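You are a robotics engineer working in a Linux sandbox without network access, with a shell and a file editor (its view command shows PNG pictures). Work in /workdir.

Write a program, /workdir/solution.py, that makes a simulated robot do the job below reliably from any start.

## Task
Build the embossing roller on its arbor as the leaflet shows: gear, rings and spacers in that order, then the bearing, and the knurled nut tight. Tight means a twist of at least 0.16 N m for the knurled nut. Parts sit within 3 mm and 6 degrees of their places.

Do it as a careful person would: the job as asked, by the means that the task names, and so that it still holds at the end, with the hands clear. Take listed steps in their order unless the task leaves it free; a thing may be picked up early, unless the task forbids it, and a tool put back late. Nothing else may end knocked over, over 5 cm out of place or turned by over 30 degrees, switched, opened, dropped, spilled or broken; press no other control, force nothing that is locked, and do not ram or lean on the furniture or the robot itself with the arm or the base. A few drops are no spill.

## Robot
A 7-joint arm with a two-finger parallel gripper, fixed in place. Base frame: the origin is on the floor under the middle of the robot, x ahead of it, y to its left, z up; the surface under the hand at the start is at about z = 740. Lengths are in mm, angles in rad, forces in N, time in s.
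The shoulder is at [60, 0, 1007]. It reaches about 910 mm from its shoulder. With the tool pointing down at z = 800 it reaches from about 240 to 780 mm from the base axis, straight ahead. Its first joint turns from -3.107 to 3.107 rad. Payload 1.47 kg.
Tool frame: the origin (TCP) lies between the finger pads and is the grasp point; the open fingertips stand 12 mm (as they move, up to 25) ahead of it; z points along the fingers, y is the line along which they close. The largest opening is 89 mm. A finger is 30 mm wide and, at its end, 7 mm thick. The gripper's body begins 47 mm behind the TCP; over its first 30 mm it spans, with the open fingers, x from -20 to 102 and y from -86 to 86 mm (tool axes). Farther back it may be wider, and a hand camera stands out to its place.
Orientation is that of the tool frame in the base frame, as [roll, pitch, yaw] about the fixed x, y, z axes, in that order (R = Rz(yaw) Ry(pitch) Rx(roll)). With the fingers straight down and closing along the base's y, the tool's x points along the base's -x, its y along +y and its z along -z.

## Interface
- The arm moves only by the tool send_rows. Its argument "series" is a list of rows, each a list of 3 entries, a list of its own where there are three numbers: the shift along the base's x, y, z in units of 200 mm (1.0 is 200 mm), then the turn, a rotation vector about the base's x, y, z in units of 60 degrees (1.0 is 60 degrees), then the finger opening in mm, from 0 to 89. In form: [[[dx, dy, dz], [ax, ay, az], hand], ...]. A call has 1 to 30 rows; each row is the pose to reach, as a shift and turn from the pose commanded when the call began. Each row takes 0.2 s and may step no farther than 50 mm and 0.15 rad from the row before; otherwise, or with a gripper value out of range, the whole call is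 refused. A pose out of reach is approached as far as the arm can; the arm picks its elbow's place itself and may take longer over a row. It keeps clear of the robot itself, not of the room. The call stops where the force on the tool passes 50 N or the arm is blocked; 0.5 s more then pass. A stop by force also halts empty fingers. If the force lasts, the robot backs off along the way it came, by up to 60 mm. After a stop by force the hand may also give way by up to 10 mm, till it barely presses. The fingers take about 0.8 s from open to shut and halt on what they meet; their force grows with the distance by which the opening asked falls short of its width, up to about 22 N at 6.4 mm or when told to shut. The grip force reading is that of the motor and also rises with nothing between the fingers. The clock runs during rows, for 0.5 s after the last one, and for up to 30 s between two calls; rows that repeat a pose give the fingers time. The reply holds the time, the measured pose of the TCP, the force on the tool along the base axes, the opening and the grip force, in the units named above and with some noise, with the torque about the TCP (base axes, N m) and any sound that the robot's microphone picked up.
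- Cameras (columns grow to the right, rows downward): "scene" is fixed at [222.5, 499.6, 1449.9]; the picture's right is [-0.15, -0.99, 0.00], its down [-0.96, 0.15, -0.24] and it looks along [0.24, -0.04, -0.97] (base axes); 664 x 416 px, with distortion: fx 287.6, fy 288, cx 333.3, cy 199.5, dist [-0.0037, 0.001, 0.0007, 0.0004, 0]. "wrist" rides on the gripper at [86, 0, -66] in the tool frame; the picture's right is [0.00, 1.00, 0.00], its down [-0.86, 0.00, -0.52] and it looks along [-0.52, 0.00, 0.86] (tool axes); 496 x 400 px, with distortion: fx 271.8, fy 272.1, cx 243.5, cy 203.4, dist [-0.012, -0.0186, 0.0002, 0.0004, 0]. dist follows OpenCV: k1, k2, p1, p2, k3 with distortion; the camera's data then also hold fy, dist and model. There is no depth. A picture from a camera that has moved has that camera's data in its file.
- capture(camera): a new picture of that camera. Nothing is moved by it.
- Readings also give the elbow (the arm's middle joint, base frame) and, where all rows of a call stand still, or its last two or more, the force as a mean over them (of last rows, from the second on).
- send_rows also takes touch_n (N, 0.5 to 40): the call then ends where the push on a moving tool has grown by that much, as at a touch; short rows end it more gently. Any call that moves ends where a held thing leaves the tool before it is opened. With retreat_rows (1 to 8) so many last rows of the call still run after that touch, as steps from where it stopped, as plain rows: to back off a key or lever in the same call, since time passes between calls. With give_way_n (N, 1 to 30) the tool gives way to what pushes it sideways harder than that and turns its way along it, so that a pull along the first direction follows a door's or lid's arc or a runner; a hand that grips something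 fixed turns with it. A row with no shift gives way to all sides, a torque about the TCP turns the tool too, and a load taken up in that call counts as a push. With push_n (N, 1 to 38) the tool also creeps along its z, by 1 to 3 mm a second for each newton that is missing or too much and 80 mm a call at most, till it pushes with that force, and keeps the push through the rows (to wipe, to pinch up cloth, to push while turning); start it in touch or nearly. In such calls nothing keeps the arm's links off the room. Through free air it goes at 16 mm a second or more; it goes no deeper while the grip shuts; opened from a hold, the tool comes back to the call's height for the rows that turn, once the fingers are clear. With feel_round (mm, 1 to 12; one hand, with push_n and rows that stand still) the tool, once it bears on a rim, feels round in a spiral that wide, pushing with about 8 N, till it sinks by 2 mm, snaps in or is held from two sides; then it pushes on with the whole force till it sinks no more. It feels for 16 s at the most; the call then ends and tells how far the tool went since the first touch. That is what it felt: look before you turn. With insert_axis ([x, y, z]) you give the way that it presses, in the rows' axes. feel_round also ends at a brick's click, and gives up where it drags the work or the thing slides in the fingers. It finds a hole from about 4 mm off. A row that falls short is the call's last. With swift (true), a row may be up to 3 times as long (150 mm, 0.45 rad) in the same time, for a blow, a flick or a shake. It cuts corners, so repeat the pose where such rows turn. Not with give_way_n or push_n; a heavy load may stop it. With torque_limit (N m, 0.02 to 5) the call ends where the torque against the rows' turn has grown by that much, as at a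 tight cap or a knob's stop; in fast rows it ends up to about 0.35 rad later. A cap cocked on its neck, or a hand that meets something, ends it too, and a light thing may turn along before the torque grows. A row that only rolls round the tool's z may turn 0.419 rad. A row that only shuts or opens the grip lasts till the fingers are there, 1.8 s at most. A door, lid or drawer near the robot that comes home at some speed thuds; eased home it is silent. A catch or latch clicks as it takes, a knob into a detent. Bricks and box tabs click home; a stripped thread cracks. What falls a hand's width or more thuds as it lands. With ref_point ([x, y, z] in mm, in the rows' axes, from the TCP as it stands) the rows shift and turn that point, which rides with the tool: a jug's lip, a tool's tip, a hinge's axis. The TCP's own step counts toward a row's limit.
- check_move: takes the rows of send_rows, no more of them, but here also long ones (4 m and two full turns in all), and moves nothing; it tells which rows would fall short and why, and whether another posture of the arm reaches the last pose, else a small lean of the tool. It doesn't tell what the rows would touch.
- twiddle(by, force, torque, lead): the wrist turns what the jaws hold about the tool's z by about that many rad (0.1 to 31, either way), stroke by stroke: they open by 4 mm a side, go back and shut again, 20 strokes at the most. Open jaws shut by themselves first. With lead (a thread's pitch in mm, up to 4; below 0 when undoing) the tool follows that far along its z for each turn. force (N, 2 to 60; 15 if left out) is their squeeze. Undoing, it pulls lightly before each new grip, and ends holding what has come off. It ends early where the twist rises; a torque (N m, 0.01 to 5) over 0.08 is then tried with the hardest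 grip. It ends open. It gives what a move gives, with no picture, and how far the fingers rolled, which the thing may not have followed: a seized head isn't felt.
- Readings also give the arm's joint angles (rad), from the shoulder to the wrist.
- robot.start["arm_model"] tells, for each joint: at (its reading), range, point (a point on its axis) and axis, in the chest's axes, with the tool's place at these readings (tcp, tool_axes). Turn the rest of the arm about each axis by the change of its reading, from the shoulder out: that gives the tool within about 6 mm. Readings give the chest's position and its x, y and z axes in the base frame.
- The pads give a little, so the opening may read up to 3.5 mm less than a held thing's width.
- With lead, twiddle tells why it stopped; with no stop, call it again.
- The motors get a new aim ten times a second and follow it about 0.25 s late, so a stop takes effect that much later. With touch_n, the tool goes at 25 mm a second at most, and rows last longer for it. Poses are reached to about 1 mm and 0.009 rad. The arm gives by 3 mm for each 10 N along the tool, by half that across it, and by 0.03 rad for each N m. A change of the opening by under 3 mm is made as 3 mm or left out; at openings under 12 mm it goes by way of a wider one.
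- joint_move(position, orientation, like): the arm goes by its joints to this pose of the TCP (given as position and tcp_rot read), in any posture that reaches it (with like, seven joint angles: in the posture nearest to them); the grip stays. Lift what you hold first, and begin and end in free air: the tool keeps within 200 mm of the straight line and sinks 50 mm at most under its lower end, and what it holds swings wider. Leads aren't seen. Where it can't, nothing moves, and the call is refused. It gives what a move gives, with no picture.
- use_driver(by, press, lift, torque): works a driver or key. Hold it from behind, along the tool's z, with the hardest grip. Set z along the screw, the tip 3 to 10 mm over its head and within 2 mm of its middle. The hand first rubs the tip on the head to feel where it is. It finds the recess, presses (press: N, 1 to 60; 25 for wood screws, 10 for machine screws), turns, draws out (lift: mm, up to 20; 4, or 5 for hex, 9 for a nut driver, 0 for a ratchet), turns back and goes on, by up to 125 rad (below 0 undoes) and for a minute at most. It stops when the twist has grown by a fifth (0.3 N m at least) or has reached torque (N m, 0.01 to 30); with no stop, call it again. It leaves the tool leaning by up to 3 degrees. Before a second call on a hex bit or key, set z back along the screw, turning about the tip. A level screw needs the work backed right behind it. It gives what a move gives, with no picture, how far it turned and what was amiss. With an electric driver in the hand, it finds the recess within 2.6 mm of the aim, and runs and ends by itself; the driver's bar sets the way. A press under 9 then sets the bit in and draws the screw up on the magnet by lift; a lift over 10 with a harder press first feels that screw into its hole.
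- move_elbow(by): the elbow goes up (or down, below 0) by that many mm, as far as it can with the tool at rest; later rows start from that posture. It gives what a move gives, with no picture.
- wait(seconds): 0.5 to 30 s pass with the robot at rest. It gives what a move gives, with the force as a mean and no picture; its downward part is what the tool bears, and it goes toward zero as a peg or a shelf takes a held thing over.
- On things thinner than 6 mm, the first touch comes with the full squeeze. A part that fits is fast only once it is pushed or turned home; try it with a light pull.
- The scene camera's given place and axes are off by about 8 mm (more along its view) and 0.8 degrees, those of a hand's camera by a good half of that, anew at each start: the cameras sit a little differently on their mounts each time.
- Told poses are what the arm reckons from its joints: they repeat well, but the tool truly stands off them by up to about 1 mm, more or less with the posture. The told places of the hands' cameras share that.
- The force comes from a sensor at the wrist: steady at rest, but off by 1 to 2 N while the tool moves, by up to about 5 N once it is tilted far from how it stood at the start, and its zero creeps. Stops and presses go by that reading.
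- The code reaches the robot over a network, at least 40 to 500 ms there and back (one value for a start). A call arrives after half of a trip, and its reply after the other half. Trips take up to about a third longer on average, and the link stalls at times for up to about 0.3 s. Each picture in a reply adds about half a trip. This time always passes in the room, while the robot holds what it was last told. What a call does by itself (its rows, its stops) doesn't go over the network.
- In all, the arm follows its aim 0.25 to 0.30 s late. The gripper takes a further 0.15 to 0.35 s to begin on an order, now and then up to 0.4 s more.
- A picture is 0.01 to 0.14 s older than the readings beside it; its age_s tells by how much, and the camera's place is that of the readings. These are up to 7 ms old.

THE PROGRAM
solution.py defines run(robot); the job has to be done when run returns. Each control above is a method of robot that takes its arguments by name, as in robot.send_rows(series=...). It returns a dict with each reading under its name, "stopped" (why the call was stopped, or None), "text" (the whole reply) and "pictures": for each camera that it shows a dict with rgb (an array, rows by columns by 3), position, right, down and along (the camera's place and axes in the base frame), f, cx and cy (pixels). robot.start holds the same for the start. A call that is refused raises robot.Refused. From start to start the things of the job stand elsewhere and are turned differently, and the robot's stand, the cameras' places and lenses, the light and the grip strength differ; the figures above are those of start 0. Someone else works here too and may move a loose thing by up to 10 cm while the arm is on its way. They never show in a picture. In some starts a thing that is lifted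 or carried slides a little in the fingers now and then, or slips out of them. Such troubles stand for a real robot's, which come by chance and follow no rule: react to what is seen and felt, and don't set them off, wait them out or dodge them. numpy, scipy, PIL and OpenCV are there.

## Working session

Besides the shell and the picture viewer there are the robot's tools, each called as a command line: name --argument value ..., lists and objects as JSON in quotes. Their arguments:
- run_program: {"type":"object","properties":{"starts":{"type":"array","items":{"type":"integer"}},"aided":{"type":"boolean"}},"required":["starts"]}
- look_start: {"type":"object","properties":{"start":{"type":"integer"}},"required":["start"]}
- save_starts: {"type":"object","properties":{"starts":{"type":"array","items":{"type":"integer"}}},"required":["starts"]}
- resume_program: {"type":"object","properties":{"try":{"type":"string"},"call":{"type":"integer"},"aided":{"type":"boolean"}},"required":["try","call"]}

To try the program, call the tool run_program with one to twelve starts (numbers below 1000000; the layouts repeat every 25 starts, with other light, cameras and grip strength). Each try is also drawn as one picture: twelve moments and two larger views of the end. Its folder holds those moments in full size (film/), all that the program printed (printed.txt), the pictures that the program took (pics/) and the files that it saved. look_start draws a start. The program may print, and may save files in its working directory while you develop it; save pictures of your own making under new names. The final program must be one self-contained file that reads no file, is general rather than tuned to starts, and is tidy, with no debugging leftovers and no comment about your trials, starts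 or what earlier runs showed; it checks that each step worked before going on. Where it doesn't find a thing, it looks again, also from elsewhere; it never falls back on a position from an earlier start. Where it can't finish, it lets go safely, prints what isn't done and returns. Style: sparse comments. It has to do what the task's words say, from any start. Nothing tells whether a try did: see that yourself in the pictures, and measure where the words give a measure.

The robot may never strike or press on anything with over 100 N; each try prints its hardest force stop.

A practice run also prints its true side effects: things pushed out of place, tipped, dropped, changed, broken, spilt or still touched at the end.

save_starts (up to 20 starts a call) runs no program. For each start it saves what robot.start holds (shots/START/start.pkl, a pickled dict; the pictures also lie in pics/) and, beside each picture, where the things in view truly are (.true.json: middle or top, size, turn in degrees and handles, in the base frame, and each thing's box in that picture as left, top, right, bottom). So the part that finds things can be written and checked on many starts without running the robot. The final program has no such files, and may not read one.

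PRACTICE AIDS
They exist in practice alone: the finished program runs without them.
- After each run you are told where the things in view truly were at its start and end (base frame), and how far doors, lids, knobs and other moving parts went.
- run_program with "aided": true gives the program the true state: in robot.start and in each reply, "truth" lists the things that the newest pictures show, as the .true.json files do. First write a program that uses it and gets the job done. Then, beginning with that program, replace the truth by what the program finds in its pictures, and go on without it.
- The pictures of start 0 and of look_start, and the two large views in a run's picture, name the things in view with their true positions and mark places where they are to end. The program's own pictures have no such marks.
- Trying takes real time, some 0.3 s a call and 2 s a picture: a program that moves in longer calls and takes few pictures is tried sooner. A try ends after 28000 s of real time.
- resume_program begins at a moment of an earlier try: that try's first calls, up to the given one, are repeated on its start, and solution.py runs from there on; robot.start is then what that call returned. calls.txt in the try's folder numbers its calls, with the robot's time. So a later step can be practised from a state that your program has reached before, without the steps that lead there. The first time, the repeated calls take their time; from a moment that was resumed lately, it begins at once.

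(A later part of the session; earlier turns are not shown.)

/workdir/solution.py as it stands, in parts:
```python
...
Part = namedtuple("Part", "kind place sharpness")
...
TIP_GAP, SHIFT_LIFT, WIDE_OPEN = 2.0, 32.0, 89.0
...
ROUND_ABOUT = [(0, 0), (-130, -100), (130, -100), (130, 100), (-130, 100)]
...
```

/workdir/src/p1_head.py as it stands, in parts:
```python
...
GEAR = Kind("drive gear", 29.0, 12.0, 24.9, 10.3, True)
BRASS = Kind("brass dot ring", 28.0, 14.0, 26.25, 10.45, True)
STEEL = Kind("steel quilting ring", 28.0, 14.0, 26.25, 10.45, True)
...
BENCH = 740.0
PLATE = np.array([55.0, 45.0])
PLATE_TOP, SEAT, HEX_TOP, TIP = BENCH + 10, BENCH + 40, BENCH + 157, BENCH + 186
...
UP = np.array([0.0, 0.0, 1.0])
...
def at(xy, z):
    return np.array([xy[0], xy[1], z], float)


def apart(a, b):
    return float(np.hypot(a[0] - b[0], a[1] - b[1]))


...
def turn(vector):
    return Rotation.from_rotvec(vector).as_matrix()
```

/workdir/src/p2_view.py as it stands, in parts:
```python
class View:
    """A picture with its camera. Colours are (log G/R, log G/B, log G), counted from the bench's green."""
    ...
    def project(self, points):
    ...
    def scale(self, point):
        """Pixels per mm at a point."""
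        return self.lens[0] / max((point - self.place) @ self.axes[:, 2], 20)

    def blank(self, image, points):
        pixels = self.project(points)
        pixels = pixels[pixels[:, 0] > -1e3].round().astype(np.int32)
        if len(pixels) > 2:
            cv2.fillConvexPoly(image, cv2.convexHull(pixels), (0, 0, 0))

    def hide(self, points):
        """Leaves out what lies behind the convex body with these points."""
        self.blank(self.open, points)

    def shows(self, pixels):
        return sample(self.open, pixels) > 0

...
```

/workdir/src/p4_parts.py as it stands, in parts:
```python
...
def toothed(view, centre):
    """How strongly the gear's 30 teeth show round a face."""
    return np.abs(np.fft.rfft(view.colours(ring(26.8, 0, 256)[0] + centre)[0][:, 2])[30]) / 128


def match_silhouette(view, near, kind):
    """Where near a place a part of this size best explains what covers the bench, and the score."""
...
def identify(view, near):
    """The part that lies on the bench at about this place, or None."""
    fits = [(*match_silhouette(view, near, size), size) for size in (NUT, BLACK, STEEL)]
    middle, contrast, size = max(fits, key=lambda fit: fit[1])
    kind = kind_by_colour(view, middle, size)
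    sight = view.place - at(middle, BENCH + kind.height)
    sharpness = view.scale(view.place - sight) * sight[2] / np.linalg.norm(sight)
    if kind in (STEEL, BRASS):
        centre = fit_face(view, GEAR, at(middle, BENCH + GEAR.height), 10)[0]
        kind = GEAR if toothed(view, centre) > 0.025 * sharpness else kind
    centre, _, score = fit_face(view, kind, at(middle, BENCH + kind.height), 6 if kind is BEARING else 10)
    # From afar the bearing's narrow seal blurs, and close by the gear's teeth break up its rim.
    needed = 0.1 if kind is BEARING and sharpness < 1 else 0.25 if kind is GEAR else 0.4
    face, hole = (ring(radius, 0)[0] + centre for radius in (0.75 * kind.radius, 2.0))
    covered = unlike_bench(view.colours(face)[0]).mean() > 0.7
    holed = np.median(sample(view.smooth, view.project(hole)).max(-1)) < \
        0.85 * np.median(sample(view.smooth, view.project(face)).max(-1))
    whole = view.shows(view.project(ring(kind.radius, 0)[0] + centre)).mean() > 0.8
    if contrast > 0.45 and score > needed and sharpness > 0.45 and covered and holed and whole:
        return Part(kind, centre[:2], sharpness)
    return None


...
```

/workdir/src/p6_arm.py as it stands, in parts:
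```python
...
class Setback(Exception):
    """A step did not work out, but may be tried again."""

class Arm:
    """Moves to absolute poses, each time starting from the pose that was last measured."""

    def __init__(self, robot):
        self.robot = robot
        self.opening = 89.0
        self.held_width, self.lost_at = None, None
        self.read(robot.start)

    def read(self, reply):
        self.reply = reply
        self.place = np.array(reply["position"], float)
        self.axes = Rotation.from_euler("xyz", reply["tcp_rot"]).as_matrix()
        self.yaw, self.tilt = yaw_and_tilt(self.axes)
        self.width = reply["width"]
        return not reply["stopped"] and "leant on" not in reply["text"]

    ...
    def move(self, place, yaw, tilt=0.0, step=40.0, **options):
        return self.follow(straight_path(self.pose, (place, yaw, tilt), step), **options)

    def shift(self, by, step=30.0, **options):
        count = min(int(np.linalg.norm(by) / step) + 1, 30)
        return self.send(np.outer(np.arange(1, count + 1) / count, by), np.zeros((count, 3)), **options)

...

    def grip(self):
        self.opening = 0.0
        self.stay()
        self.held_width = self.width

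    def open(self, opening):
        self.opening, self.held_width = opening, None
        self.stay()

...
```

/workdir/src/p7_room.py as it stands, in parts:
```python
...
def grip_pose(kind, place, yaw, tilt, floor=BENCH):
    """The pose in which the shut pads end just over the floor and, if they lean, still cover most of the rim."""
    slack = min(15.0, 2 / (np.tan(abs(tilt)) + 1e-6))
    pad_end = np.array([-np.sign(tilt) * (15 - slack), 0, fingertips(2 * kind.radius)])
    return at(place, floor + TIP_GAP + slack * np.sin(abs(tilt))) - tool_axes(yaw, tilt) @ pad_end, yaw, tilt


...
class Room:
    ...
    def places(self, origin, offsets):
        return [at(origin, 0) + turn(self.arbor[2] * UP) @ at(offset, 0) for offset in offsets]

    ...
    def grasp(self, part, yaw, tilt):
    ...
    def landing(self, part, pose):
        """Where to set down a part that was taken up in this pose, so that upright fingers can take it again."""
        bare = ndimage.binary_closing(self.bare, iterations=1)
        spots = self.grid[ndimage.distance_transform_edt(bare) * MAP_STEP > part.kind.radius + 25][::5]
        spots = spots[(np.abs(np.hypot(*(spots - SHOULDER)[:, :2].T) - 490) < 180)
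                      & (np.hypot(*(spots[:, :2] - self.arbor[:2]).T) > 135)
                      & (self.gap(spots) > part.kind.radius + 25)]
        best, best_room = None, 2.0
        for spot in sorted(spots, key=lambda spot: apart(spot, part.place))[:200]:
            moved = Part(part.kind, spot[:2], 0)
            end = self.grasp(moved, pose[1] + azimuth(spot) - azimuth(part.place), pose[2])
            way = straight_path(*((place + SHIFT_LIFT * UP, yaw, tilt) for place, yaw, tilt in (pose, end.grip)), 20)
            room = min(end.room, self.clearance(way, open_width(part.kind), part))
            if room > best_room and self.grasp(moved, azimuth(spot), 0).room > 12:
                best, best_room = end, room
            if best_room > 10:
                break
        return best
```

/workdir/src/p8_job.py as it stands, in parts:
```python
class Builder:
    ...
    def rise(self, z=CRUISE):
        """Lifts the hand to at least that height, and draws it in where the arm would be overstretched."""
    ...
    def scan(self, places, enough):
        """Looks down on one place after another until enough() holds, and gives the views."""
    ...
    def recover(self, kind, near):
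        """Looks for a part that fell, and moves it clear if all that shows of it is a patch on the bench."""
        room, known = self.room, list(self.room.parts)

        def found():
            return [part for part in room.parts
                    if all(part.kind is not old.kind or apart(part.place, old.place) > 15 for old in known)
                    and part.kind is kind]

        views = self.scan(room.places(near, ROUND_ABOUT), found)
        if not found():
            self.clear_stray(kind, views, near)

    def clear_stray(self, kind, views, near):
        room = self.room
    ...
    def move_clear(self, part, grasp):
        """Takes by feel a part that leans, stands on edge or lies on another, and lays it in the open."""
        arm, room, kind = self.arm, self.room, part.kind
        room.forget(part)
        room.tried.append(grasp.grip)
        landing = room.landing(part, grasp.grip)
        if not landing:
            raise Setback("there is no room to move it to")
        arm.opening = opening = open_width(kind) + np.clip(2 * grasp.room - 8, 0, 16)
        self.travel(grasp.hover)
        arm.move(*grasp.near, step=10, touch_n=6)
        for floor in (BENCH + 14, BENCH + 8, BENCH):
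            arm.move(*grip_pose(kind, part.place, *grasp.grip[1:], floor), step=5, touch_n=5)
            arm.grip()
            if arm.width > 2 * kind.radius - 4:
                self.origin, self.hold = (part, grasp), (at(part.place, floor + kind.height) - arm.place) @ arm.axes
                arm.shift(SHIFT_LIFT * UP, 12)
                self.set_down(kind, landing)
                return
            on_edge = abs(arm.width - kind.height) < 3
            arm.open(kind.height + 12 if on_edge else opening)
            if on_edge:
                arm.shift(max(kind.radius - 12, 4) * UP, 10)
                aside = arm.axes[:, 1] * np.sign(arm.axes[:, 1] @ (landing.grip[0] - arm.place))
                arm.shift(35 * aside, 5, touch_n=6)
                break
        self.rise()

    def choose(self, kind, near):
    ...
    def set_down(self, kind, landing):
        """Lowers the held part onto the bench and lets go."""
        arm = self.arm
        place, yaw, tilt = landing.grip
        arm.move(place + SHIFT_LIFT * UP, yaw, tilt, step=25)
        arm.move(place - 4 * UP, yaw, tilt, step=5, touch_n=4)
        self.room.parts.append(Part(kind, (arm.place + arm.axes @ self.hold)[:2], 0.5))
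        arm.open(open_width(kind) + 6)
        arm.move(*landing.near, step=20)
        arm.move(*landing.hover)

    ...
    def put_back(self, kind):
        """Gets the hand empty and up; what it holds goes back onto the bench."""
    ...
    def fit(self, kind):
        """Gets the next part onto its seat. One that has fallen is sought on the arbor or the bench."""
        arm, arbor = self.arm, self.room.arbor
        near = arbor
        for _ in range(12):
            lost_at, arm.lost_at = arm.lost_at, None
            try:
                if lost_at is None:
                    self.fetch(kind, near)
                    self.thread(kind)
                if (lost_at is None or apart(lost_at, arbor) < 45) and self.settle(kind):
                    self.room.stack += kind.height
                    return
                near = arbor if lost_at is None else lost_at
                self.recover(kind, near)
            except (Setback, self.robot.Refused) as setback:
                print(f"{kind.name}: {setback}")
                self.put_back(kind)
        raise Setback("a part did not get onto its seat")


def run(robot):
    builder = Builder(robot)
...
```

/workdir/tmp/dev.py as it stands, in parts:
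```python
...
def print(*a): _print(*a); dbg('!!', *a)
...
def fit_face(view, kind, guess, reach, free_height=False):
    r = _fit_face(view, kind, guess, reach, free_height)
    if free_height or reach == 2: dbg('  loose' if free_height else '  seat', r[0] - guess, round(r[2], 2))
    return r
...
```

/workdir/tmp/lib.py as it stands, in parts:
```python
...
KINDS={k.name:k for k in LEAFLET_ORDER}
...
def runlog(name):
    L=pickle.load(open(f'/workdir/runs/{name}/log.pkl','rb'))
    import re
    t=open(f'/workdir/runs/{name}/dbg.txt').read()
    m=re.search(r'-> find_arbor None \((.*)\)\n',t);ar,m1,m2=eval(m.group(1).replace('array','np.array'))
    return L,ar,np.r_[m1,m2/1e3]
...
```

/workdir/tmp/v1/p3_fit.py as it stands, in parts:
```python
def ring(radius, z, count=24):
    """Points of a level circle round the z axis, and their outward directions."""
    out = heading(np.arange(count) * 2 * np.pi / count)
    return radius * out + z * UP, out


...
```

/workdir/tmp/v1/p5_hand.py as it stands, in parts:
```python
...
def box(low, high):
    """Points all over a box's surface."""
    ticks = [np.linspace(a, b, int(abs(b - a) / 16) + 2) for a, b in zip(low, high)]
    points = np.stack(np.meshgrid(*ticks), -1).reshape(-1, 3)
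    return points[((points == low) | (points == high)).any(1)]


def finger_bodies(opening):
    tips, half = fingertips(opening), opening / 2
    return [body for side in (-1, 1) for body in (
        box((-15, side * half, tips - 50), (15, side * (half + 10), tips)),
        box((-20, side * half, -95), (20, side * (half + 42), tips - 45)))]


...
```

View /workdir/tmp/a.png

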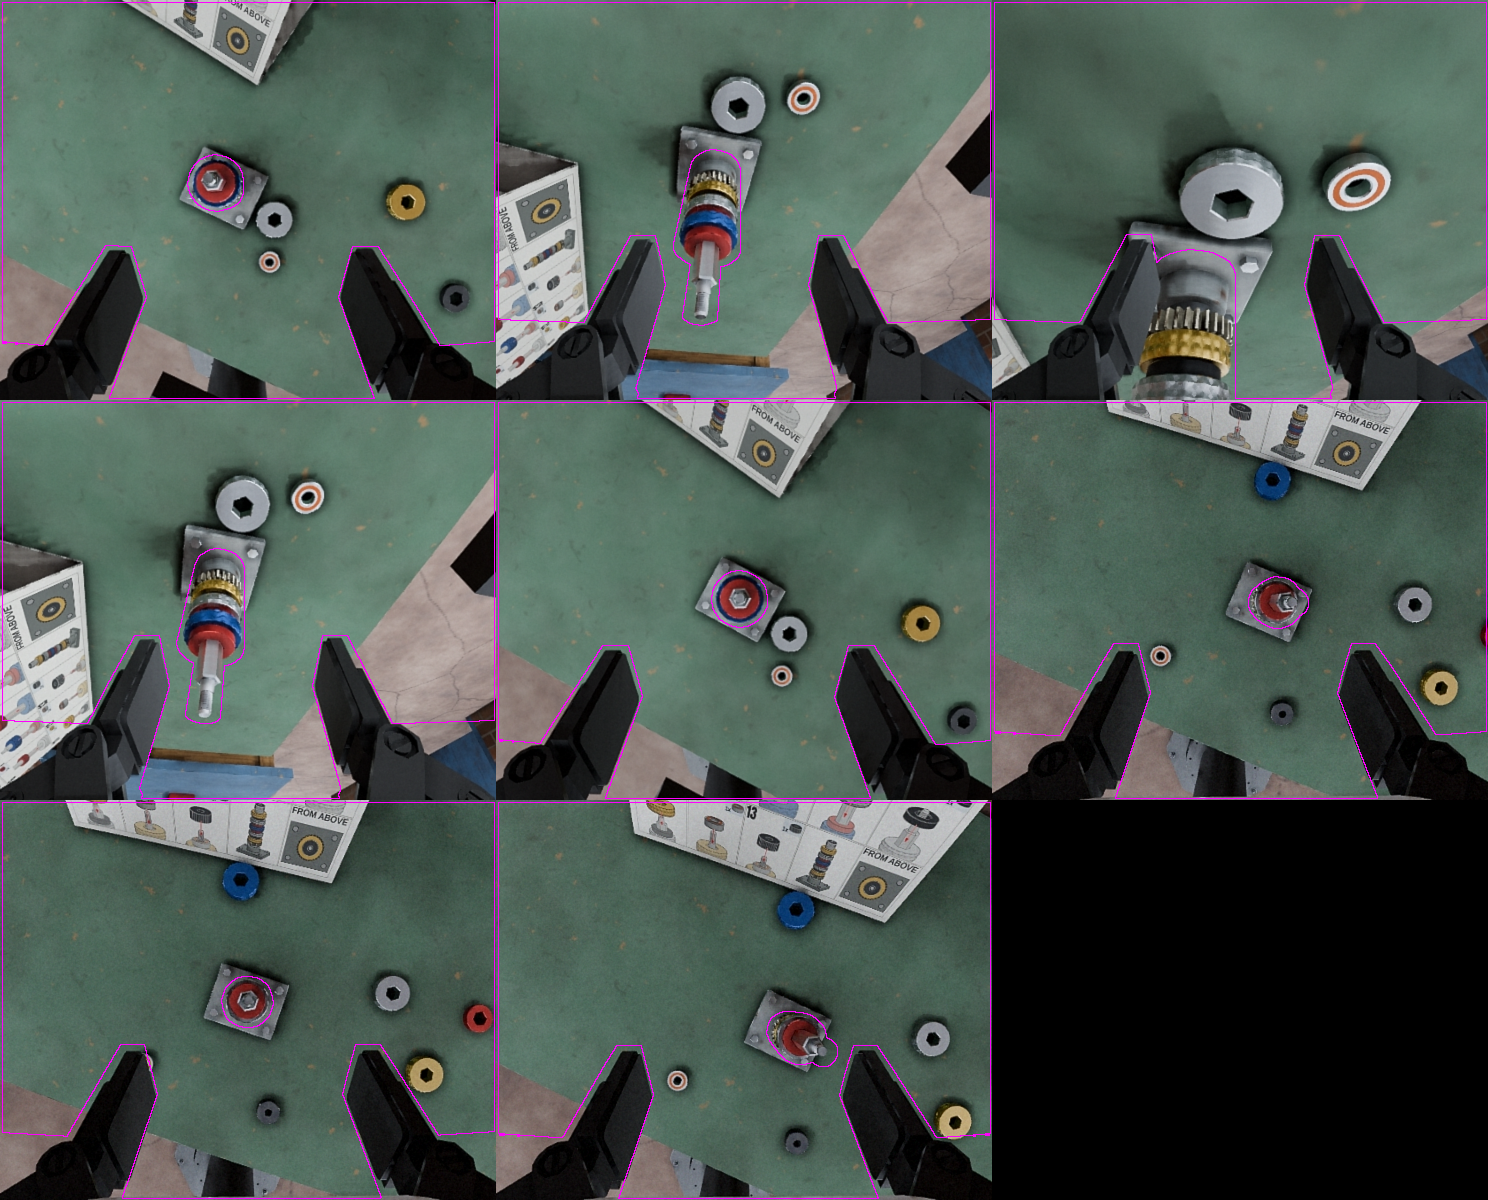

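```bash
cd /workdir && cat > tmp/t10.py <<'E'
import sys;sys.path.insert(0,'/workdir/tmp')
from lib import *
from multiprocessing import Pool
def job(run):
    L,ar,mount=runlog(run);out=[]
    for i,(_,pic,tr,rep) in enumerate(L):
        if not tr or i<6: continue
        v=View(pic,mount);pl=np.array(rep['position']);ax=Rotation.from_euler('xyz',rep['tcp_rot']).as_matrix()
        for b in finger_bodies(rep['width']): v.hide(b@ax.T+pl)
        for radius, top in ((13, TIP), (31, 850)): v.hide(np.vstack([ring(radius, z)[0] for z in np.linspace(BENCH, top, 4)]) + at(ar, 0))
        v.blank(v.colour, box((*-PLATE, BENCH), (*PLATE, PLATE_TOP)) @ turn(ar[2] * UP).T + at(ar, 0))
        for t in tr:
            k=KINDS.get(t['name'])
            if k in (GEAR,STEEL,BRASS) and abs(t['centre'][2]-746.5)<1.1 and (t['tilt']<3 or t['tilt']>177):
                c=np.array(t['centre'],float)
                if v.shows(v.project(ring(29,6)[0]+c)).mean()<0.85: continue
                middle,contrast=match_silhouette(v,c[:2],STEEL)
                sight = v.place - at(middle, BENCH + 14);sh = v.scale(v.place - sight) * sight[2] / np.linalg.norm(sight)
                if sh<0.45: continue
                g,_,gs=fit_face(v,GEAR,at(middle,BENCH+12),10);s,_,ss=fit_face(v,STEEL,at(middle,BENCH+14),10)
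                out.append((k.name,sh,toothed(v,g),gs,ss,apart(g,c),apart(s,c),run,i))
    return out
import os
runs=[os.path.basename(d) for d in sorted(glob.glob('/workdir/runs/01[12]_*'))]
with Pool(os.cpu_count()) as p: R=sum(p.map(job,runs),[])
pickle.dump(R,open('/workdir/tmp/gear.pkl','wb'))
for nm in ('drive gear','steel quilting ring','brass dot ring'):
    for lo,hi in ((.45,.6),(.6,.8),(.8,1.2),(1.2,3)):
        A=np.array([r[1:7] for r in R if r[0]==nm and lo<=r[1]<hi])
        if len(A): print(nm[:6],lo,len(A),'tooth/sh',np.percentile(A[:,1]/A[:,0],[0,5,50,95,100]).round(3)*100,'gs',np.percentile(A[:,2],[0,50,100]),'ss',np.percentile(A[:,3],[0,5,50,95,100]))
E
nproc; time python tmp/t10.py
```

```text
2
drive  0.45 11 tooth/sh [ 0.5  0.5  0.8 18.5 19.7] gs [0.57 0.63 0.71] ss [0.7  0.73 0.84 0.93 0.94]
drive  0.6 43 tooth/sh [ 0.3  0.3  1.4 18.3 25.5] gs [0.35 0.62 0.72] ss [0.65 0.66 0.78 0.92 0.93]
drive  0.8 25 tooth/sh [ 6.  12.3 31.4 43.  44.9] gs [0.47 0.66 0.73] ss [0.55 0.6  0.69 0.76 0.83]
drive  1.2 22 tooth/sh [19.9 21.5 44.2 50.1 57.2] gs [0.5  0.6  0.68] ss [0.29 0.32 0.4  0.45 0.48]
steel  0.45 536 tooth/sh [0.  0.1 0.3 1.  2. ] gs [0.25 0.72 0.93] ss [0.27 0.72 0.84 0.97 0.99]
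steel  0.6 469 tooth/sh [0.  0.1 0.3 1.  1.6] gs [0.25 0.68 0.89] ss [0.2  0.53 0.85 0.99 0.99]
steel  0.8 90 tooth/sh [0.1 0.1 0.5 1.2 1.4] gs [0.   0.51 0.8 ] ss [0.54 0.74 0.9  0.98 0.99]
steel  1.2 30 tooth/sh [0.1 0.1 0.4 0.8 2.8] gs [0.   0.34 0.42] ss [0.45 0.68 0.85 0.91 0.92]
brass  0.45 597 tooth/sh [0.  0.1 0.4 1.1 2.4] gs [0.45 0.76 0.96] ss [0.62 0.77 0.92 0.98 0.99]
brass  0.6 681 tooth/sh [0.  0.1 0.5 1.3 2.9] gs [0.38 0.75 0.91] ss [0.66 0.8  0.91 0.99 0.99]
brass  0.8 276 tooth/sh [0.  0.1 0.6 1.4 2.3] gs [0.   0.55 0.79] ss [0.75 0.81 0.91 0.97 0.99]
brass  1.2 35 tooth/sh [0.1 0.1 0.4 1.4 2.2] gs [0.   0.33 0.47] ss [0.69 0.76 0.89 0.92 0.97]
real	1m54.099s
user	3m26.483s
sys	0m6.778s
```

```bash
cd /workdir && python - <<'E'
import re
def sub(f,a,b):
    t=open(f).read();assert t.count(a)==1,(f,a,t.count(a));open(f,'w').write(t.replace(a,b))
sub('src/p4_parts.py','> 0.025 * sharpness','> 0.04 * sharpness')
sub('src/p6_arm.py','''    def grip(self):
        self.opening = 0.0
''','''    def grip(self, opening=0.0):
        self.opening = opening
''')
sub('src/p6_arm.py','''class Arm:
''','''class Missing(Setback):
    """A search of the whole bench showed no part that could be gripped."""


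class Arm:
''')
sub('src/p7_room.py','''                      & (np.hypot(*(spots[:, :2] - self.arbor[:2]).T) > 135)
''','''                      & (np.hypot(*(spots[:, :2] - self.arbor[:2]).T) > 135)
                      & (np.hypot(*(spots[:, :2] - part.place).T) > part.kind.radius + 55)
''')
f='src/p8_job.py'
sub(f,'''        views = self.scan(room.places(near, ROUND_ABOUT), found)
''','''        room.bare &= np.linalg.norm(room.grid - at(near, BENCH), axis=-1) > 150
        views = self.scan(room.places(near, ROUND_ABOUT), found)
''')
sub(f,'''        for floor in (BENCH + 14, BENCH + 8, BENCH):
            arm.move(*grip_pose(kind, part.place, *grasp.grip[1:], floor), step=5, touch_n=5)
            arm.grip()
            if arm.width > 2 * kind.radius - 4:
                self.origin, self.hold = (part, grasp), (at(part.place, floor + kind.height) - arm.place) @ arm.axes
                arm.shift(SHIFT_LIFT * UP, 12)
                self.set_down(kind, landing)
                return
            on_edge = abs(arm.width - kind.height) < 3
            arm.open(kind.height + 12 if on_edge else opening)
            if on_edge:
                arm.shift(max(kind.radius - 12, 4) * UP, 10)
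                aside = arm.axes[:, 1] * np.sign(arm.axes[:, 1] @ (landing.grip[0] - arm.place))
                arm.shift(35 * aside, 5, touch_n=6)
                break
        self.rise()
''','''        for floor in (BENCH + 14, BENCH + 7, BENCH):
            arm.open(opening)
            arm.move(*grip_pose(kind, part.place, *grasp.grip[1:], floor), step=5, touch_n=5)
            arm.grip(2 * kind.radius - 8)
            if arm.width > 2 * kind.radius - 4:
                self.origin, self.hold = (part, grasp), (at(part.place, floor + kind.height) - arm.place) @ arm.axes
                arm.shift(SHIFT_LIFT * UP, 12)
                self.set_down(kind, landing)
                return
        self.lay_flat(kind, landing.grip[0])

    def lay_flat(self, kind, towards):
        """Feels for a part that stands on edge between the fingers, and tips it onto its face."""
        arm = self.arm
        arm.open(arm.opening)
        arm.shift(12 * UP, 10)
        arm.grip()
        on_edge = abs(arm.width - kind.height) < 3
        arm.open(kind.height + 12)
        if on_edge:
            arm.shift(max(kind.radius - 16, 2) * UP, 10)
            arm.shift(35 * arm.axes[:, 1] * np.sign(arm.axes[:, 1] @ (towards - arm.place)), 5, touch_n=6)
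        self.rise()
''')
sub(f,'''        self.clear_stray(kind, views, near)
        raise Setback("it was not found lying free within reach")
''','''        room.parts = [part._replace(sharpness=0.0) for part in room.parts]
        self.clear_stray(kind, views, near)
        raise Missing("it was not found lying free within reach")
''')
sub(f,'''        self.room.parts.append(Part(kind, (arm.place + arm.axes @ self.hold)[:2], 0.5))
''','''        self.room.parts.append(Part(kind, (arm.place + arm.axes @ self.hold)[:2], 0.5))
        self.room.tried.clear()
''')
sub(f,'''        near = arbor
        for _ in range(12):
''','''        near, searches = arbor, 0
        self.room.tried.clear()
        for _ in range(12):
''')
sub(f,'''                self.put_back(kind)
        raise Setback("a part''','''                self.put_back(kind)
                searches += isinstance(setback, Missing)
                if searches == 4:
                    break
        raise Setback("a part''')
E
cat src/p*.py tmp/dev.py > solution.py; python -c "import ast;ast.parse(open('solution.py').read())"
```

```text
(no output)
```

run_program --starts '[1,6,7,12,13,16,17,18,19,21,22,24]'

```text
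start 1: the program ran to its end; ended at 585 s after 289 calls; force stops 0; side effects: none; picture: runs/013_start1/film.png
truly, at the start (base frame, mm): drive gear middle [654.0, 283.0, 746.0], turned -116.0 degrees; brass dot ring middle [332.0, 615.0, 747.0], turned -133.0 degrees; black spacer middle [292.0, 280.0, 744.0], turned -178.0 degrees; steel quilting ring middle [533.0, 91.0, 747.0], turned -94.0 degrees; red spacer middle [567.0, 517.0, 744.0], turned 145.0 degrees; blued wave ring middle [573.0, 627.0, 747.0], turned -123.0 degrees; red spacer middle [418.0, 70.0, 744.0], turned -45.0 degrees; steel quilting ring middle [363.0, 252.0, 747.0], turned -4.0 degrees; black spacer middle [456.0, 490.0, 744.0], turned -36.0 degrees; brass dot ring middle [275.0, 439.0, 747.0], turned 148.0 degrees; ball bearing middle [328.0, 184.0, 745.0], turned -128.0 degrees; knurled nut middle [528.0, 443.0, 747.0], turned -58.0 degrees
truly, at the end (base frame, mm): drive gear middle [460.0, 350.0, 786.0], turned -90.0 degrees; brass dot ring middle [460.0, 350.0, 891.0], turned -150.0 degrees; steel quilting ring middle [460.0, 350.0, 868.0], turned -90.0 degrees; blued wave ring middle [460.0, 350.0, 845.0], turned -151.0 degrees; steel quilting ring middle [460.0, 350.0, 822.0], turned 30.0 degrees; brass dot ring middle [460.0, 350.0, 799.0], turned 150.0 degrees; ball bearing middle [460.0, 351.0, 903.0], turned -121.0 degrees; knurled nut middle [460.0, 350.0, 916.0], turned -56.0 degrees
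The roller is built and its nut is tight.

start 6: the program ran to its end; ended at 640 s after 351 calls; force stops 0; side effects: none; picture: runs/013_start6/film.png
truly, at the start (base frame, mm): drive gear middle [737.0, 2.0, 746.0], turned 37.0 degrees; brass dot ring middle [560.0, 372.0, 747.0], turned -147.0 degrees; black spacer middle [561.0, 65.0, 744.0], turned -75.0 degrees; steel quilting ring middle [532.0, -134.0, 747.0], turned -13.0 degrees; red spacer middle [436.0, 501.0, 744.0], turned 147.0 degrees; blued wave ring middle [580.0, 182.0, 747.0], turned 136.0 degrees; red spacer middle [658.0, 94.0, 744.0], turned -139.0 degrees; steel quilting ring middle [454.0, 131.0, 747.0], turned -81.0 degrees; black spacer middle [362.0, 321.0, 744.0], turned -78.0 degrees; brass dot ring middle [319.0, 22.0, 747.0], turned -60.0 degrees; ball bearing middle [568.0, 526.0, 745.0], turned 26.0 degrees; knurled nut middle [342.0, 106.0, 747.0], turned 0.0 degrees
truly, at the end (base frame, mm): drive gear middle [510.0, 250.0, 786.0], turned 90.0 degrees; brass dot ring middle [510.0, 250.0, 799.0], turned -150.0 degrees; steel quilting ring middle [510.0, 250.0, 868.0], turned 30.0 degrees; blued wave ring middle [510.0, 250.0, 845.0], turned 151.0 degrees; steel quilting ring middle [510.0, 250.0, 822.0], turned -90.0 degrees; brass dot ring middle [510.0, 250.0, 891.0], turned -31.0 degrees; ball bearing middle [510.0, 251.0, 903.0], turned 13.0 degrees; knurled nut middle [510.0, 250.0, 916.0], turned 18.0 degrees; leaflet middle [796.0, 412.0, 873.0], turned -101.0 degrees
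ball bearing: it slipped out of the fingers
ball bearing: it slipped out of the fingers
knurled nut: it has slid in the fingers
The roller is built and its nut is tight.

start 7: the program ran to its end; ended at 569 s after 281 calls; force stops 0; side effects: none; picture: runs/013_start7/film.png
truly, at the start (base frame, mm): drive gear middle [368.0, -385.0, 746.0], turned -139.0 degrees; brass dot ring middle [371.0, -589.0, 747.0], turned -153.0 degrees; black spacer middle [286.0, -605.0, 744.0], turned -93.0 degrees; steel quilting ring middle [224.0, -324.0, 747.0], turned -121.0 degrees; red spacer middle [522.0, -497.0, 744.0], turned 150.0 degrees; blued wave ring middle [568.0, -593.0, 747.0], turned -122.0 degrees; red spacer middle [174.0, -469.0, 744.0], turned -44.0 degrees; steel quilting ring middle [341.0, -270.0, 747.0], turned -123.0 degrees; black spacer middle [496.0, -419.0, 744.0], turned 42.0 degrees; brass dot ring middle [268.0, -461.0, 747.0], turned 93.0 degrees; ball bearing middle [475.0, -285.0, 745.0], turned -54.0 degrees; knurled nut middle [568.0, -404.0, 747.0], turned 52.0 degrees
truly, at the end (base frame, mm): drive gear middle [400.0, -460.0, 786.0], turned -120.0 degrees; brass dot ring middle [400.0, -460.0, 891.0], turned -121.0 degrees; steel quilting ring middle [400.0, -460.0, 868.0], turned -121.0 degrees; blued wave ring middle [400.0, -460.0, 845.0], turned -119.0 degrees; steel quilting ring middle [400.0, -460.0, 822.0], turned -120.0 degrees; brass dot ring middle [400.0, -460.0, 799.0], turned 120.0 degrees; ball bearing middle [400.0, -460.0, 903.0], turned -73.0 degrees; knurled nut middle [400.0, -460.0, 916.0], turned 37.0 degrees
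The roller is built and its nut is tight.

start 12: the program ran to its end; ended at 815 s after 383 calls; force stops 0; side effects: none; picture: runs/013_start12/film.png
truly, at the start (base frame, mm): drive gear middle [443.0, 201.0, 746.0], turned 162.0 degrees; brass dot ring middle [344.0, 722.0, 747.0], turned 152.0 degrees; black spacer middle [548.0, 92.0, 744.0], turned -97.0 degrees; steel quilting ring middle [512.0, 305.0, 747.0], turned -145.0 degrees; red spacer middle [275.0, 616.0, 744.0], turned 123.0 degrees; blued wave ring middle [442.0, 603.0, 747.0], turned 108.0 degrees; red spacer middle [289.0, 388.0, 744.0], turned -77.0 degrees; steel quilting ring middle [355.0, 299.0, 747.0], turned -136.0 degrees; black spacer middle [547.0, 472.0, 744.0], turned -6.0 degrees; brass dot ring middle [316.0, 528.0, 747.0], turned -144.0 degrees; ball bearing middle [570.0, 673.0, 745.0], turned -54.0 degrees; knurled nut middle [691.0, 292.0, 747.0], turned -134.0 degrees
truly, at the end (base frame, mm): drive gear middle [460.0, 400.0, 786.0], turned 150.0 degrees; brass dot ring middle [460.0, 400.0, 891.0], turned 150.0 degrees; steel quilting ring middle [460.0, 400.0, 822.0], turned -149.0 degrees; blued wave ring middle [460.0, 400.0, 845.0], turned 88.0 degrees; steel quilting ring middle [460.0, 400.0, 868.0], turned -149.0 degrees; brass dot ring middle [460.0, 400.0, 799.0], turned -149.0 degrees; ball bearing middle [460.0, 400.0, 903.0], turned -67.0 degrees; knurled nut middle [460.0, 400.0, 916.0], turned -108.0 degrees; leaflet middle [752.0, 651.0, 873.0], turned -99.0 degrees
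ball bearing: the arm met something on its way down
ball bearing: there is no room to move it to
ball bearing: there is no room to move it to
The roller is built and its nut is tight.

start 13: the program ran to its end; ended at 577 s after 299 calls; force stops 0; side effects: none; picture: runs/013_start13/film.png
truly, at the start (base frame, mm): drive gear middle [283.0, -218.0, 746.0], turned 34.0 degrees; brass dot ring middle [441.0, -293.0, 747.0], turned -140.0 degrees; black spacer middle [64.0, -522.0, 744.0], turned -116.0 degrees; steel quilting ring middle [133.0, -626.0, 747.0], turned 152.0 degrees; red spacer middle [342.0, -303.0, 744.0], turned -7.0 degrees; blued wave ring middle [757.0, -322.0, 747.0], turned 24.0 degrees; red spacer middle [182.0, -481.0, 744.0], turned -20.0 degrees; steel quilting ring middle [499.0, -432.0, 747.0], turned 138.0 degrees; black spacer middle [210.0, -376.0, 744.0], turned -178.0 degrees; brass dot ring middle [381.0, -548.0, 747.0], turned -40.0 degrees; ball bearing middle [571.0, -352.0, 745.0], turned 66.0 degrees; knurled nut middle [94.0, -287.0, 747.0], turned -99.0 degrees
truly, at the end (base frame, mm): drive gear middle [350.0, -410.0, 786.0], turned 0.0 degrees; brass dot ring middle [350.0, -410.0, 891.0], turned -179.0 degrees; steel quilting ring middle [350.0, -410.0, 868.0], turned 179.0 degrees; blued wave ring middle [350.0, -410.0, 845.0], turned 0.0 degrees; steel quilting ring middle [350.0, -410.0, 822.0], turned 119.0 degrees; brass dot ring middle [350.0, -410.0, 799.0], turned -60.0 degrees; ball bearing middle [350.0, -410.0, 903.0], turned 46.0 degrees; knurled nut middle [350.0, -410.0, 916.0], turned -69.0 degrees
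blued wave ring: it slipped out of the fingers
The roller is built and its nut is tight.

start 16: the program ran to its end; ended at 666 s after 364 calls; force stops 0; side effects: none; picture: runs/013_start16/film.png
truly, at the start (base frame, mm): drive gear middle [350.0, 63.0, 746.0], turned 156.0 degrees; brass dot ring middle [303.0, 191.0, 747.0], turned -75.0 degrees; black spacer middle [383.0, -53.0, 744.0], turned 86.0 degrees; steel quilting ring middle [563.0, -64.0, 747.0], turned 146.0 degrees; red spacer middle [503.0, 469.0, 744.0], turned -178.0 degrees; blued wave ring middle [534.0, 690.0, 747.0], turned 87.0 degrees; red spacer middle [558.0, 39.0, 744.0], turned 48.0 degrees; steel quilting ring middle [470.0, 600.0, 747.0], turned 113.0 degrees; black spacer middle [329.0, 395.0, 744.0], turned 142.0 degrees; brass dot ring middle [446.0, 144.0, 747.0], turned -119.0 degrees; ball bearing middle [444.0, 344.0, 745.0], turned 138.0 degrees; knurled nut middle [552.0, 374.0, 747.0], turned -65.0 degrees
truly, at the end (base frame, mm): drive gear middle [510.0, 250.0, 786.0], turned 150.0 degrees; brass dot ring middle [510.0, 251.0, 891.0], turned -89.0 degrees; black spacer middle [510.0, 250.0, 879.0], turned 150.0 degrees; steel quilting ring middle [510.0, 250.0, 822.0], turned -150.0 degrees; blued wave ring middle [510.0, 250.0, 845.0], turned 90.0 degrees; steel quilting ring middle [510.0, 250.0, 868.0], turned 89.0 degrees; brass dot ring middle [510.0, 250.0, 799.0], turned -90.0 degrees; ball bearing middle [510.0, 250.0, 903.0], turned 79.0 degrees; knurled nut middle [510.0, 250.0, 916.0], turned -69.0 degrees; leaflet middle [776.0, 470.0, 873.0], turned -94.0 degrees
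The roller is built and its nut is tight.

start 17: the program ran to its end; ended at 768 s after 358 calls; force stops 0; side effects: none; picture: runs/013_start17/film.png
truly, at the start (base frame, mm): drive gear middle [575.0, 320.0, 746.0], turned 42.0 degrees; brass dot ring middle [543.0, 701.0, 747.0], turned -80.0 degrees; black spacer middle [455.0, 577.0, 744.0], turned -50.0 degrees; steel quilting ring middle [469.0, 50.0, 747.0], turned 131.0 degrees; red spacer middle [296.0, 430.0, 744.0], turned -172.0 degrees; blued wave ring middle [349.0, 644.0, 747.0], turned 139.0 degrees; red spacer middle [487.0, 320.0, 744.0], turned -45.0 degrees; steel quilting ring middle [553.0, 445.0, 747.0], turned -108.0 degrees; black spacer middle [353.0, 770.0, 744.0], turned 72.0 degrees; brass dot ring middle [434.0, 187.0, 747.0], turned -59.0 degrees; ball bearing middle [322.0, 324.0, 745.0], turned 170.0 degrees; knurled nut middle [368.0, 419.0, 747.0], turned 96.0 degrees
truly, at the end (base frame, mm): drive gear middle [460.0, 450.0, 786.0], turned 90.0 degrees; brass dot ring middle [460.0, 450.0, 891.0], turned -90.0 degrees; black spacer middle [460.0, 450.0, 810.0], turned -31.0 degrees; steel quilting ring middle [459.0, 450.0, 868.0], turned 150.0 degrees; red spacer middle [460.0, 450.0, 856.0], turned -152.0 degrees; blued wave ring middle [460.0, 450.0, 845.0], turned 150.0 degrees; red spacer middle [460.0, 450.0, 833.0], turned -32.0 degrees; steel quilting ring middle [460.0, 450.0, 822.0], turned -30.0 degrees; black spacer middle [460.0, 450.0, 879.0], turned 31.0 degrees; brass dot ring middle [460.0, 450.0, 799.0], turned -30.0 degrees; ball bearing middle [460.0, 450.0, 903.0], turned 167.0 degrees; knurled nut middle [460.0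, 450.0, 916.0], turned -17.0 degrees; leaflet middle [781.0, 612.0, 873.0], turned -98.0 degrees
black spacer: it slipped out of the fingers
The roller is built and its nut is tight.

start 18: the program ran to its end; ended at 637 s after 280 calls; force stops 0; side effects: none; picture: runs/013_start18/film.png
truly, at the start (base frame, mm): drive gear middle [404.0, 147.0, 746.0], turned -162.0 degrees; brass dot ring middle [430.0, 275.0, 747.0], turned -59.0 degrees; black spacer middle [544.0, -18.0, 744.0], turned 29.0 degrees; steel quilting ring middle [642.0, -82.0, 747.0], turned -98.0 degrees; red spacer middle [525.0, 75.0, 744.0], turned -71.0 degrees; blued wave ring middle [328.0, 346.0, 747.0], turned -104.0 degrees; red spacer middle [318.0, -32.0, 744.0], turned 53.0 degrees; steel quilting ring middle [595.0, 431.0, 747.0], turned -86.0 degrees; black spacer middle [601.0, 240.0, 744.0], turned -172.0 degrees; brass dot ring middle [581.0, 154.0, 747.0], turned 83.0 degrees; ball bearing middle [346.0, 547.0, 745.0], turned 55.0 degrees; knurled nut middle [472.0, 378.0, 747.0], turned -51.0 degrees
truly, at the end (base frame, mm): drive gear middle [510.0, 250.0, 786.0], turned -150.0 degrees; brass dot ring middle [510.0, 250.0, 799.0], turned -29.0 degrees; steel quilting ring middle [510.0, 250.0, 868.0], turned -91.0 degrees; blued wave ring middle [510.0, 250.0, 845.0], turned -151.0 degrees; steel quilting ring middle [510.0, 250.0, 822.0], turned -90.0 degrees; brass dot ring middle [510.0, 251.0, 891.0], turned 150.0 degrees; ball bearing middle [510.0, 250.0, 903.0], turned 29.0 degrees; knurled nut middle [510.0, 250.0, 916.0], turned -58.0 degrees; leaflet middle [803.0, 461.0, 873.0], turned -103.0 degrees
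ball bearing: it slipped out of the fingers
The roller is built and its nut is tight.

start 19: the program ran to its end; ended at 725 s after 337 calls; force stops 0; side effects: none; picture: runs/013_start19/film.png
truly, at the start (base frame, mm): drive gear middle [636.0, 171.0, 746.0], turned 41.0 degrees; brass dot ring middle [639.0, 620.0, 747.0], turned -145.0 degrees; black spacer middle [634.0, 280.0, 744.0], turned 56.0 degrees; steel quilting ring middle [539.0, -32.0, 747.0], turned -22.0 degrees; red spacer middle [343.0, 509.0, 744.0], turned 87.0 degrees; blued wave ring middle [461.0, 494.0, 747.0], turned -9.0 degrees; red spacer middle [610.0, 405.0, 744.0], turned -149.0 degrees; steel quilting ring middle [415.0, 230.0, 747.0], turned 122.0 degrees; black spacer middle [388.0, 349.0, 744.0], turned 56.0 degrees; brass dot ring middle [352.0, 74.0, 747.0], turned 60.0 degrees; ball bearing middle [445.0, 736.0, 745.0], turned 153.0 degrees; knurled nut middle [701.0, 369.0, 747.0], turned 88.0 degrees
truly, at the end (base frame, mm): drive gear middle [510.0, 350.0, 786.0], turned 90.0 degrees; brass dot ring middle [510.0, 350.0, 799.0], turned -151.0 degrees; steel quilting ring middle [510.0, 350.0, 868.0], turned 30.0 degrees; blued wave ring middle [510.0, 350.0, 845.0], turned -32.0 degrees; steel quilting ring middle [510.0, 350.0, 822.0], turned 150.0 degrees; brass dot ring middle [510.0, 350.0, 891.0], turned 90.0 degrees; ball bearing middle [510.0, 350.0, 903.0], turned 128.0 degrees; knurled nut middle [510.0, 350.0, 916.0], turned 117.0 degrees; leaflet middle [859.0, 504.0, 873.0], turned -89.0 degrees
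brass dot ring: a finger came down on something
knurled nut: it slipped out of the fingers
The roller is built and its nut is tight.

start 21: the program ran to its end; ended at 622 s after 303 calls; force stops 0; side effects: none; picture: runs/013_start21/film.png
truly, at the start (base frame, mm): drive gear middle [293.0, 148.0, 746.0], turned -87.0 degrees; brass dot ring middle [422.0, 553.0, 747.0], turned -179.0 degrees; black spacer middle [613.0, -100.0, 744.0], turned -158.0 degrees; steel quilting ring middle [452.0, 79.0, 747.0], turned 111.0 degrees; red spacer middle [350.0, 306.0, 744.0], turned 131.0 degrees; blued wave ring middle [538.0, 676.0, 747.0], turned 70.0 degrees; red spacer middle [524.0, 168.0, 744.0], turned 119.0 degrees; steel quilting ring middle [558.0, 469.0, 747.0], turned 145.0 degrees; black spacer middle [285.0, 410.0, 744.0], turned 83.0 degrees; brass dot ring middle [619.0, 69.0, 747.0], turned -88.0 degrees; ball bearing middle [568.0, 319.0, 745.0], turned -4.0 degrees; knurled nut middle [393.0, 172.0, 747.0], turned 22.0 degrees
truly, at the end (base frame, mm): drive gear middle [460.0, 300.0, 786.0], turned -90.0 degrees; brass dot ring middle [460.0, 300.0, 799.0], turned 151.0 degrees; steel quilting ring middle [460.0, 300.0, 868.0], turned 151.0 degrees; blued wave ring middle [460.0, 300.0, 845.0], turned 31.0 degrees; steel quilting ring middle [460.0, 301.0, 822.0], turned 30.0 degrees; brass dot ring middle [460.0, 300.0, 891.0], turned -30.0 degrees; ball bearing middle [460.0, 301.0, 903.0], turned 64.0 degrees; knurled nut middle [460.0, 300.0, 916.0], turned 37.0 degrees; leaflet middle [717.0, 532.0, 873.0], turned -88.0 degrees
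The roller is built and its nut is tight.

start 22: the program ran to its end; ended at 622 s after 319 calls; force stops 0; side effects: none; picture: runs/013_start22/film.png
truly, at the start (base frame, mm): drive gear middle [489.0, 175.0, 746.0], turned -143.0 degrees; brass dot ring middle [283.0, 453.0, 747.0], turned -60.0 degrees; black spacer middle [448.0, 38.0, 744.0], turned 68.0 degrees; steel quilting ring middle [705.0, 172.0, 747.0], turned -33.0 degrees; red spacer middle [279.0, 537.0, 744.0], turned -147.0 degrees; blued wave ring middle [335.0, 663.0, 747.0], turned 64.0 degrees; red spacer middle [581.0, 42.0, 744.0], turned 145.0 degrees; steel quilting ring middle [628.0, 391.0, 747.0], turned -70.0 degrees; black spacer middle [527.0, 446.0, 744.0], turned -89.0 degrees; brass dot ring middle [362.0, 174.0, 747.0], turned -104.0 degrees; ball bearing middle [449.0, 623.0, 745.0], turned -166.0 degrees; knurled nut middle [422.0, 458.0, 747.0], turned -102.0 degrees
truly, at the end (base frame, mm): drive gear middle [460.0, 350.0, 786.0], turned -150.0 degrees; brass dot ring middle [460.0, 350.0, 891.0], turned -90.0 degrees; black spacer middle [460.0, 350.0, 879.0], turned 90.0 degrees; steel quilting ring middle [460.0, 350.0, 868.0], turned -30.0 degrees; red spacer middle [460.0, 350.0, 833.0], turned -150.0 degrees; blued wave ring middle [460.0, 350.0, 845.0], turned 33.0 degrees; red spacer middle [460.0, 350.0, 856.0], turned 150.0 degrees; steel quilting ring middle [460.0, 351.0, 822.0], turned -150.0 degrees; black spacer middle [460.0, 350.0, 810.0], turned -90.0 degrees; brass dot ring middle [460.0, 350.0, 799.0], turned -90.0 degrees; ball bearing middle [460.0, 351.0, 903.0], turned 178.0 degrees; knurled nut middle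 [460.0, 350.0, 916.0], turned -126.0 degrees; leaflet middle [792.0, 545.0, 873.0], turned -90.0 degrees
red spacer: it slipped out of the fingers
The roller is built and its nut is tight.

start 24: the program ran to its end; ended at 658 s after 338 calls; force stops 0; side effects: none; picture: runs/013_start24/film.png
truly, at the start (base frame, mm): drive gear middle [158.0, -267.0, 746.0], turned 57.0 degrees; brass dot ring middle [632.0, -374.0, 747.0], turned 112.0 degrees; black spacer middle [354.0, -219.0, 744.0], turned -94.0 degrees; steel quilting ring middle [367.0, -557.0, 747.0], turned -3.0 degrees; red spacer middle [394.0, -299.0, 744.0], turned -132.0 degrees; blued wave ring middle [644.0, -494.0, 747.0], turned -12.0 degrees; red spacer middle [200.0, -589.0, 744.0], turned 49.0 degrees; steel quilting ring middle [488.0, -516.0, 747.0], turned 179.0 degrees; black spacer middle [798.0, -406.0, 744.0], turned 74.0 degrees; brass dot ring middle [110.0, -399.0, 747.0], turned 157.0 degrees; ball bearing middle [608.0, -260.0, 745.0], turned -108.0 degrees; knurled nut middle [220.0, -481.0, 747.0], turned 162.0 degrees
truly, at the end (base frame, mm): drive gear middle [400.0, -410.0, 786.0], turned 120.0 degrees; brass dot ring middle [400.0, -410.0, 799.0], turned 120.0 degrees; steel quilting ring middle [400.0, -410.0, 868.0], turned -1.0 degrees; blued wave ring middle [400.0, -410.0, 845.0], turned 0.0 degrees; steel quilting ring middle [400.0, -410.0, 822.0], turned 60.0 degrees; brass dot ring middle [400.0, -410.0, 891.0], turned -180.0 degrees; ball bearing middle [400.0, -410.0, 903.0], turned -136.0 degrees; knurled nut middle [400.0, -410.0, 916.0], turned -176.0 degrees
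drive gear: it slipped out of the fingers
steel quilting ring: it slipped out of the fingers
The roller is built and its nut is tight.
```

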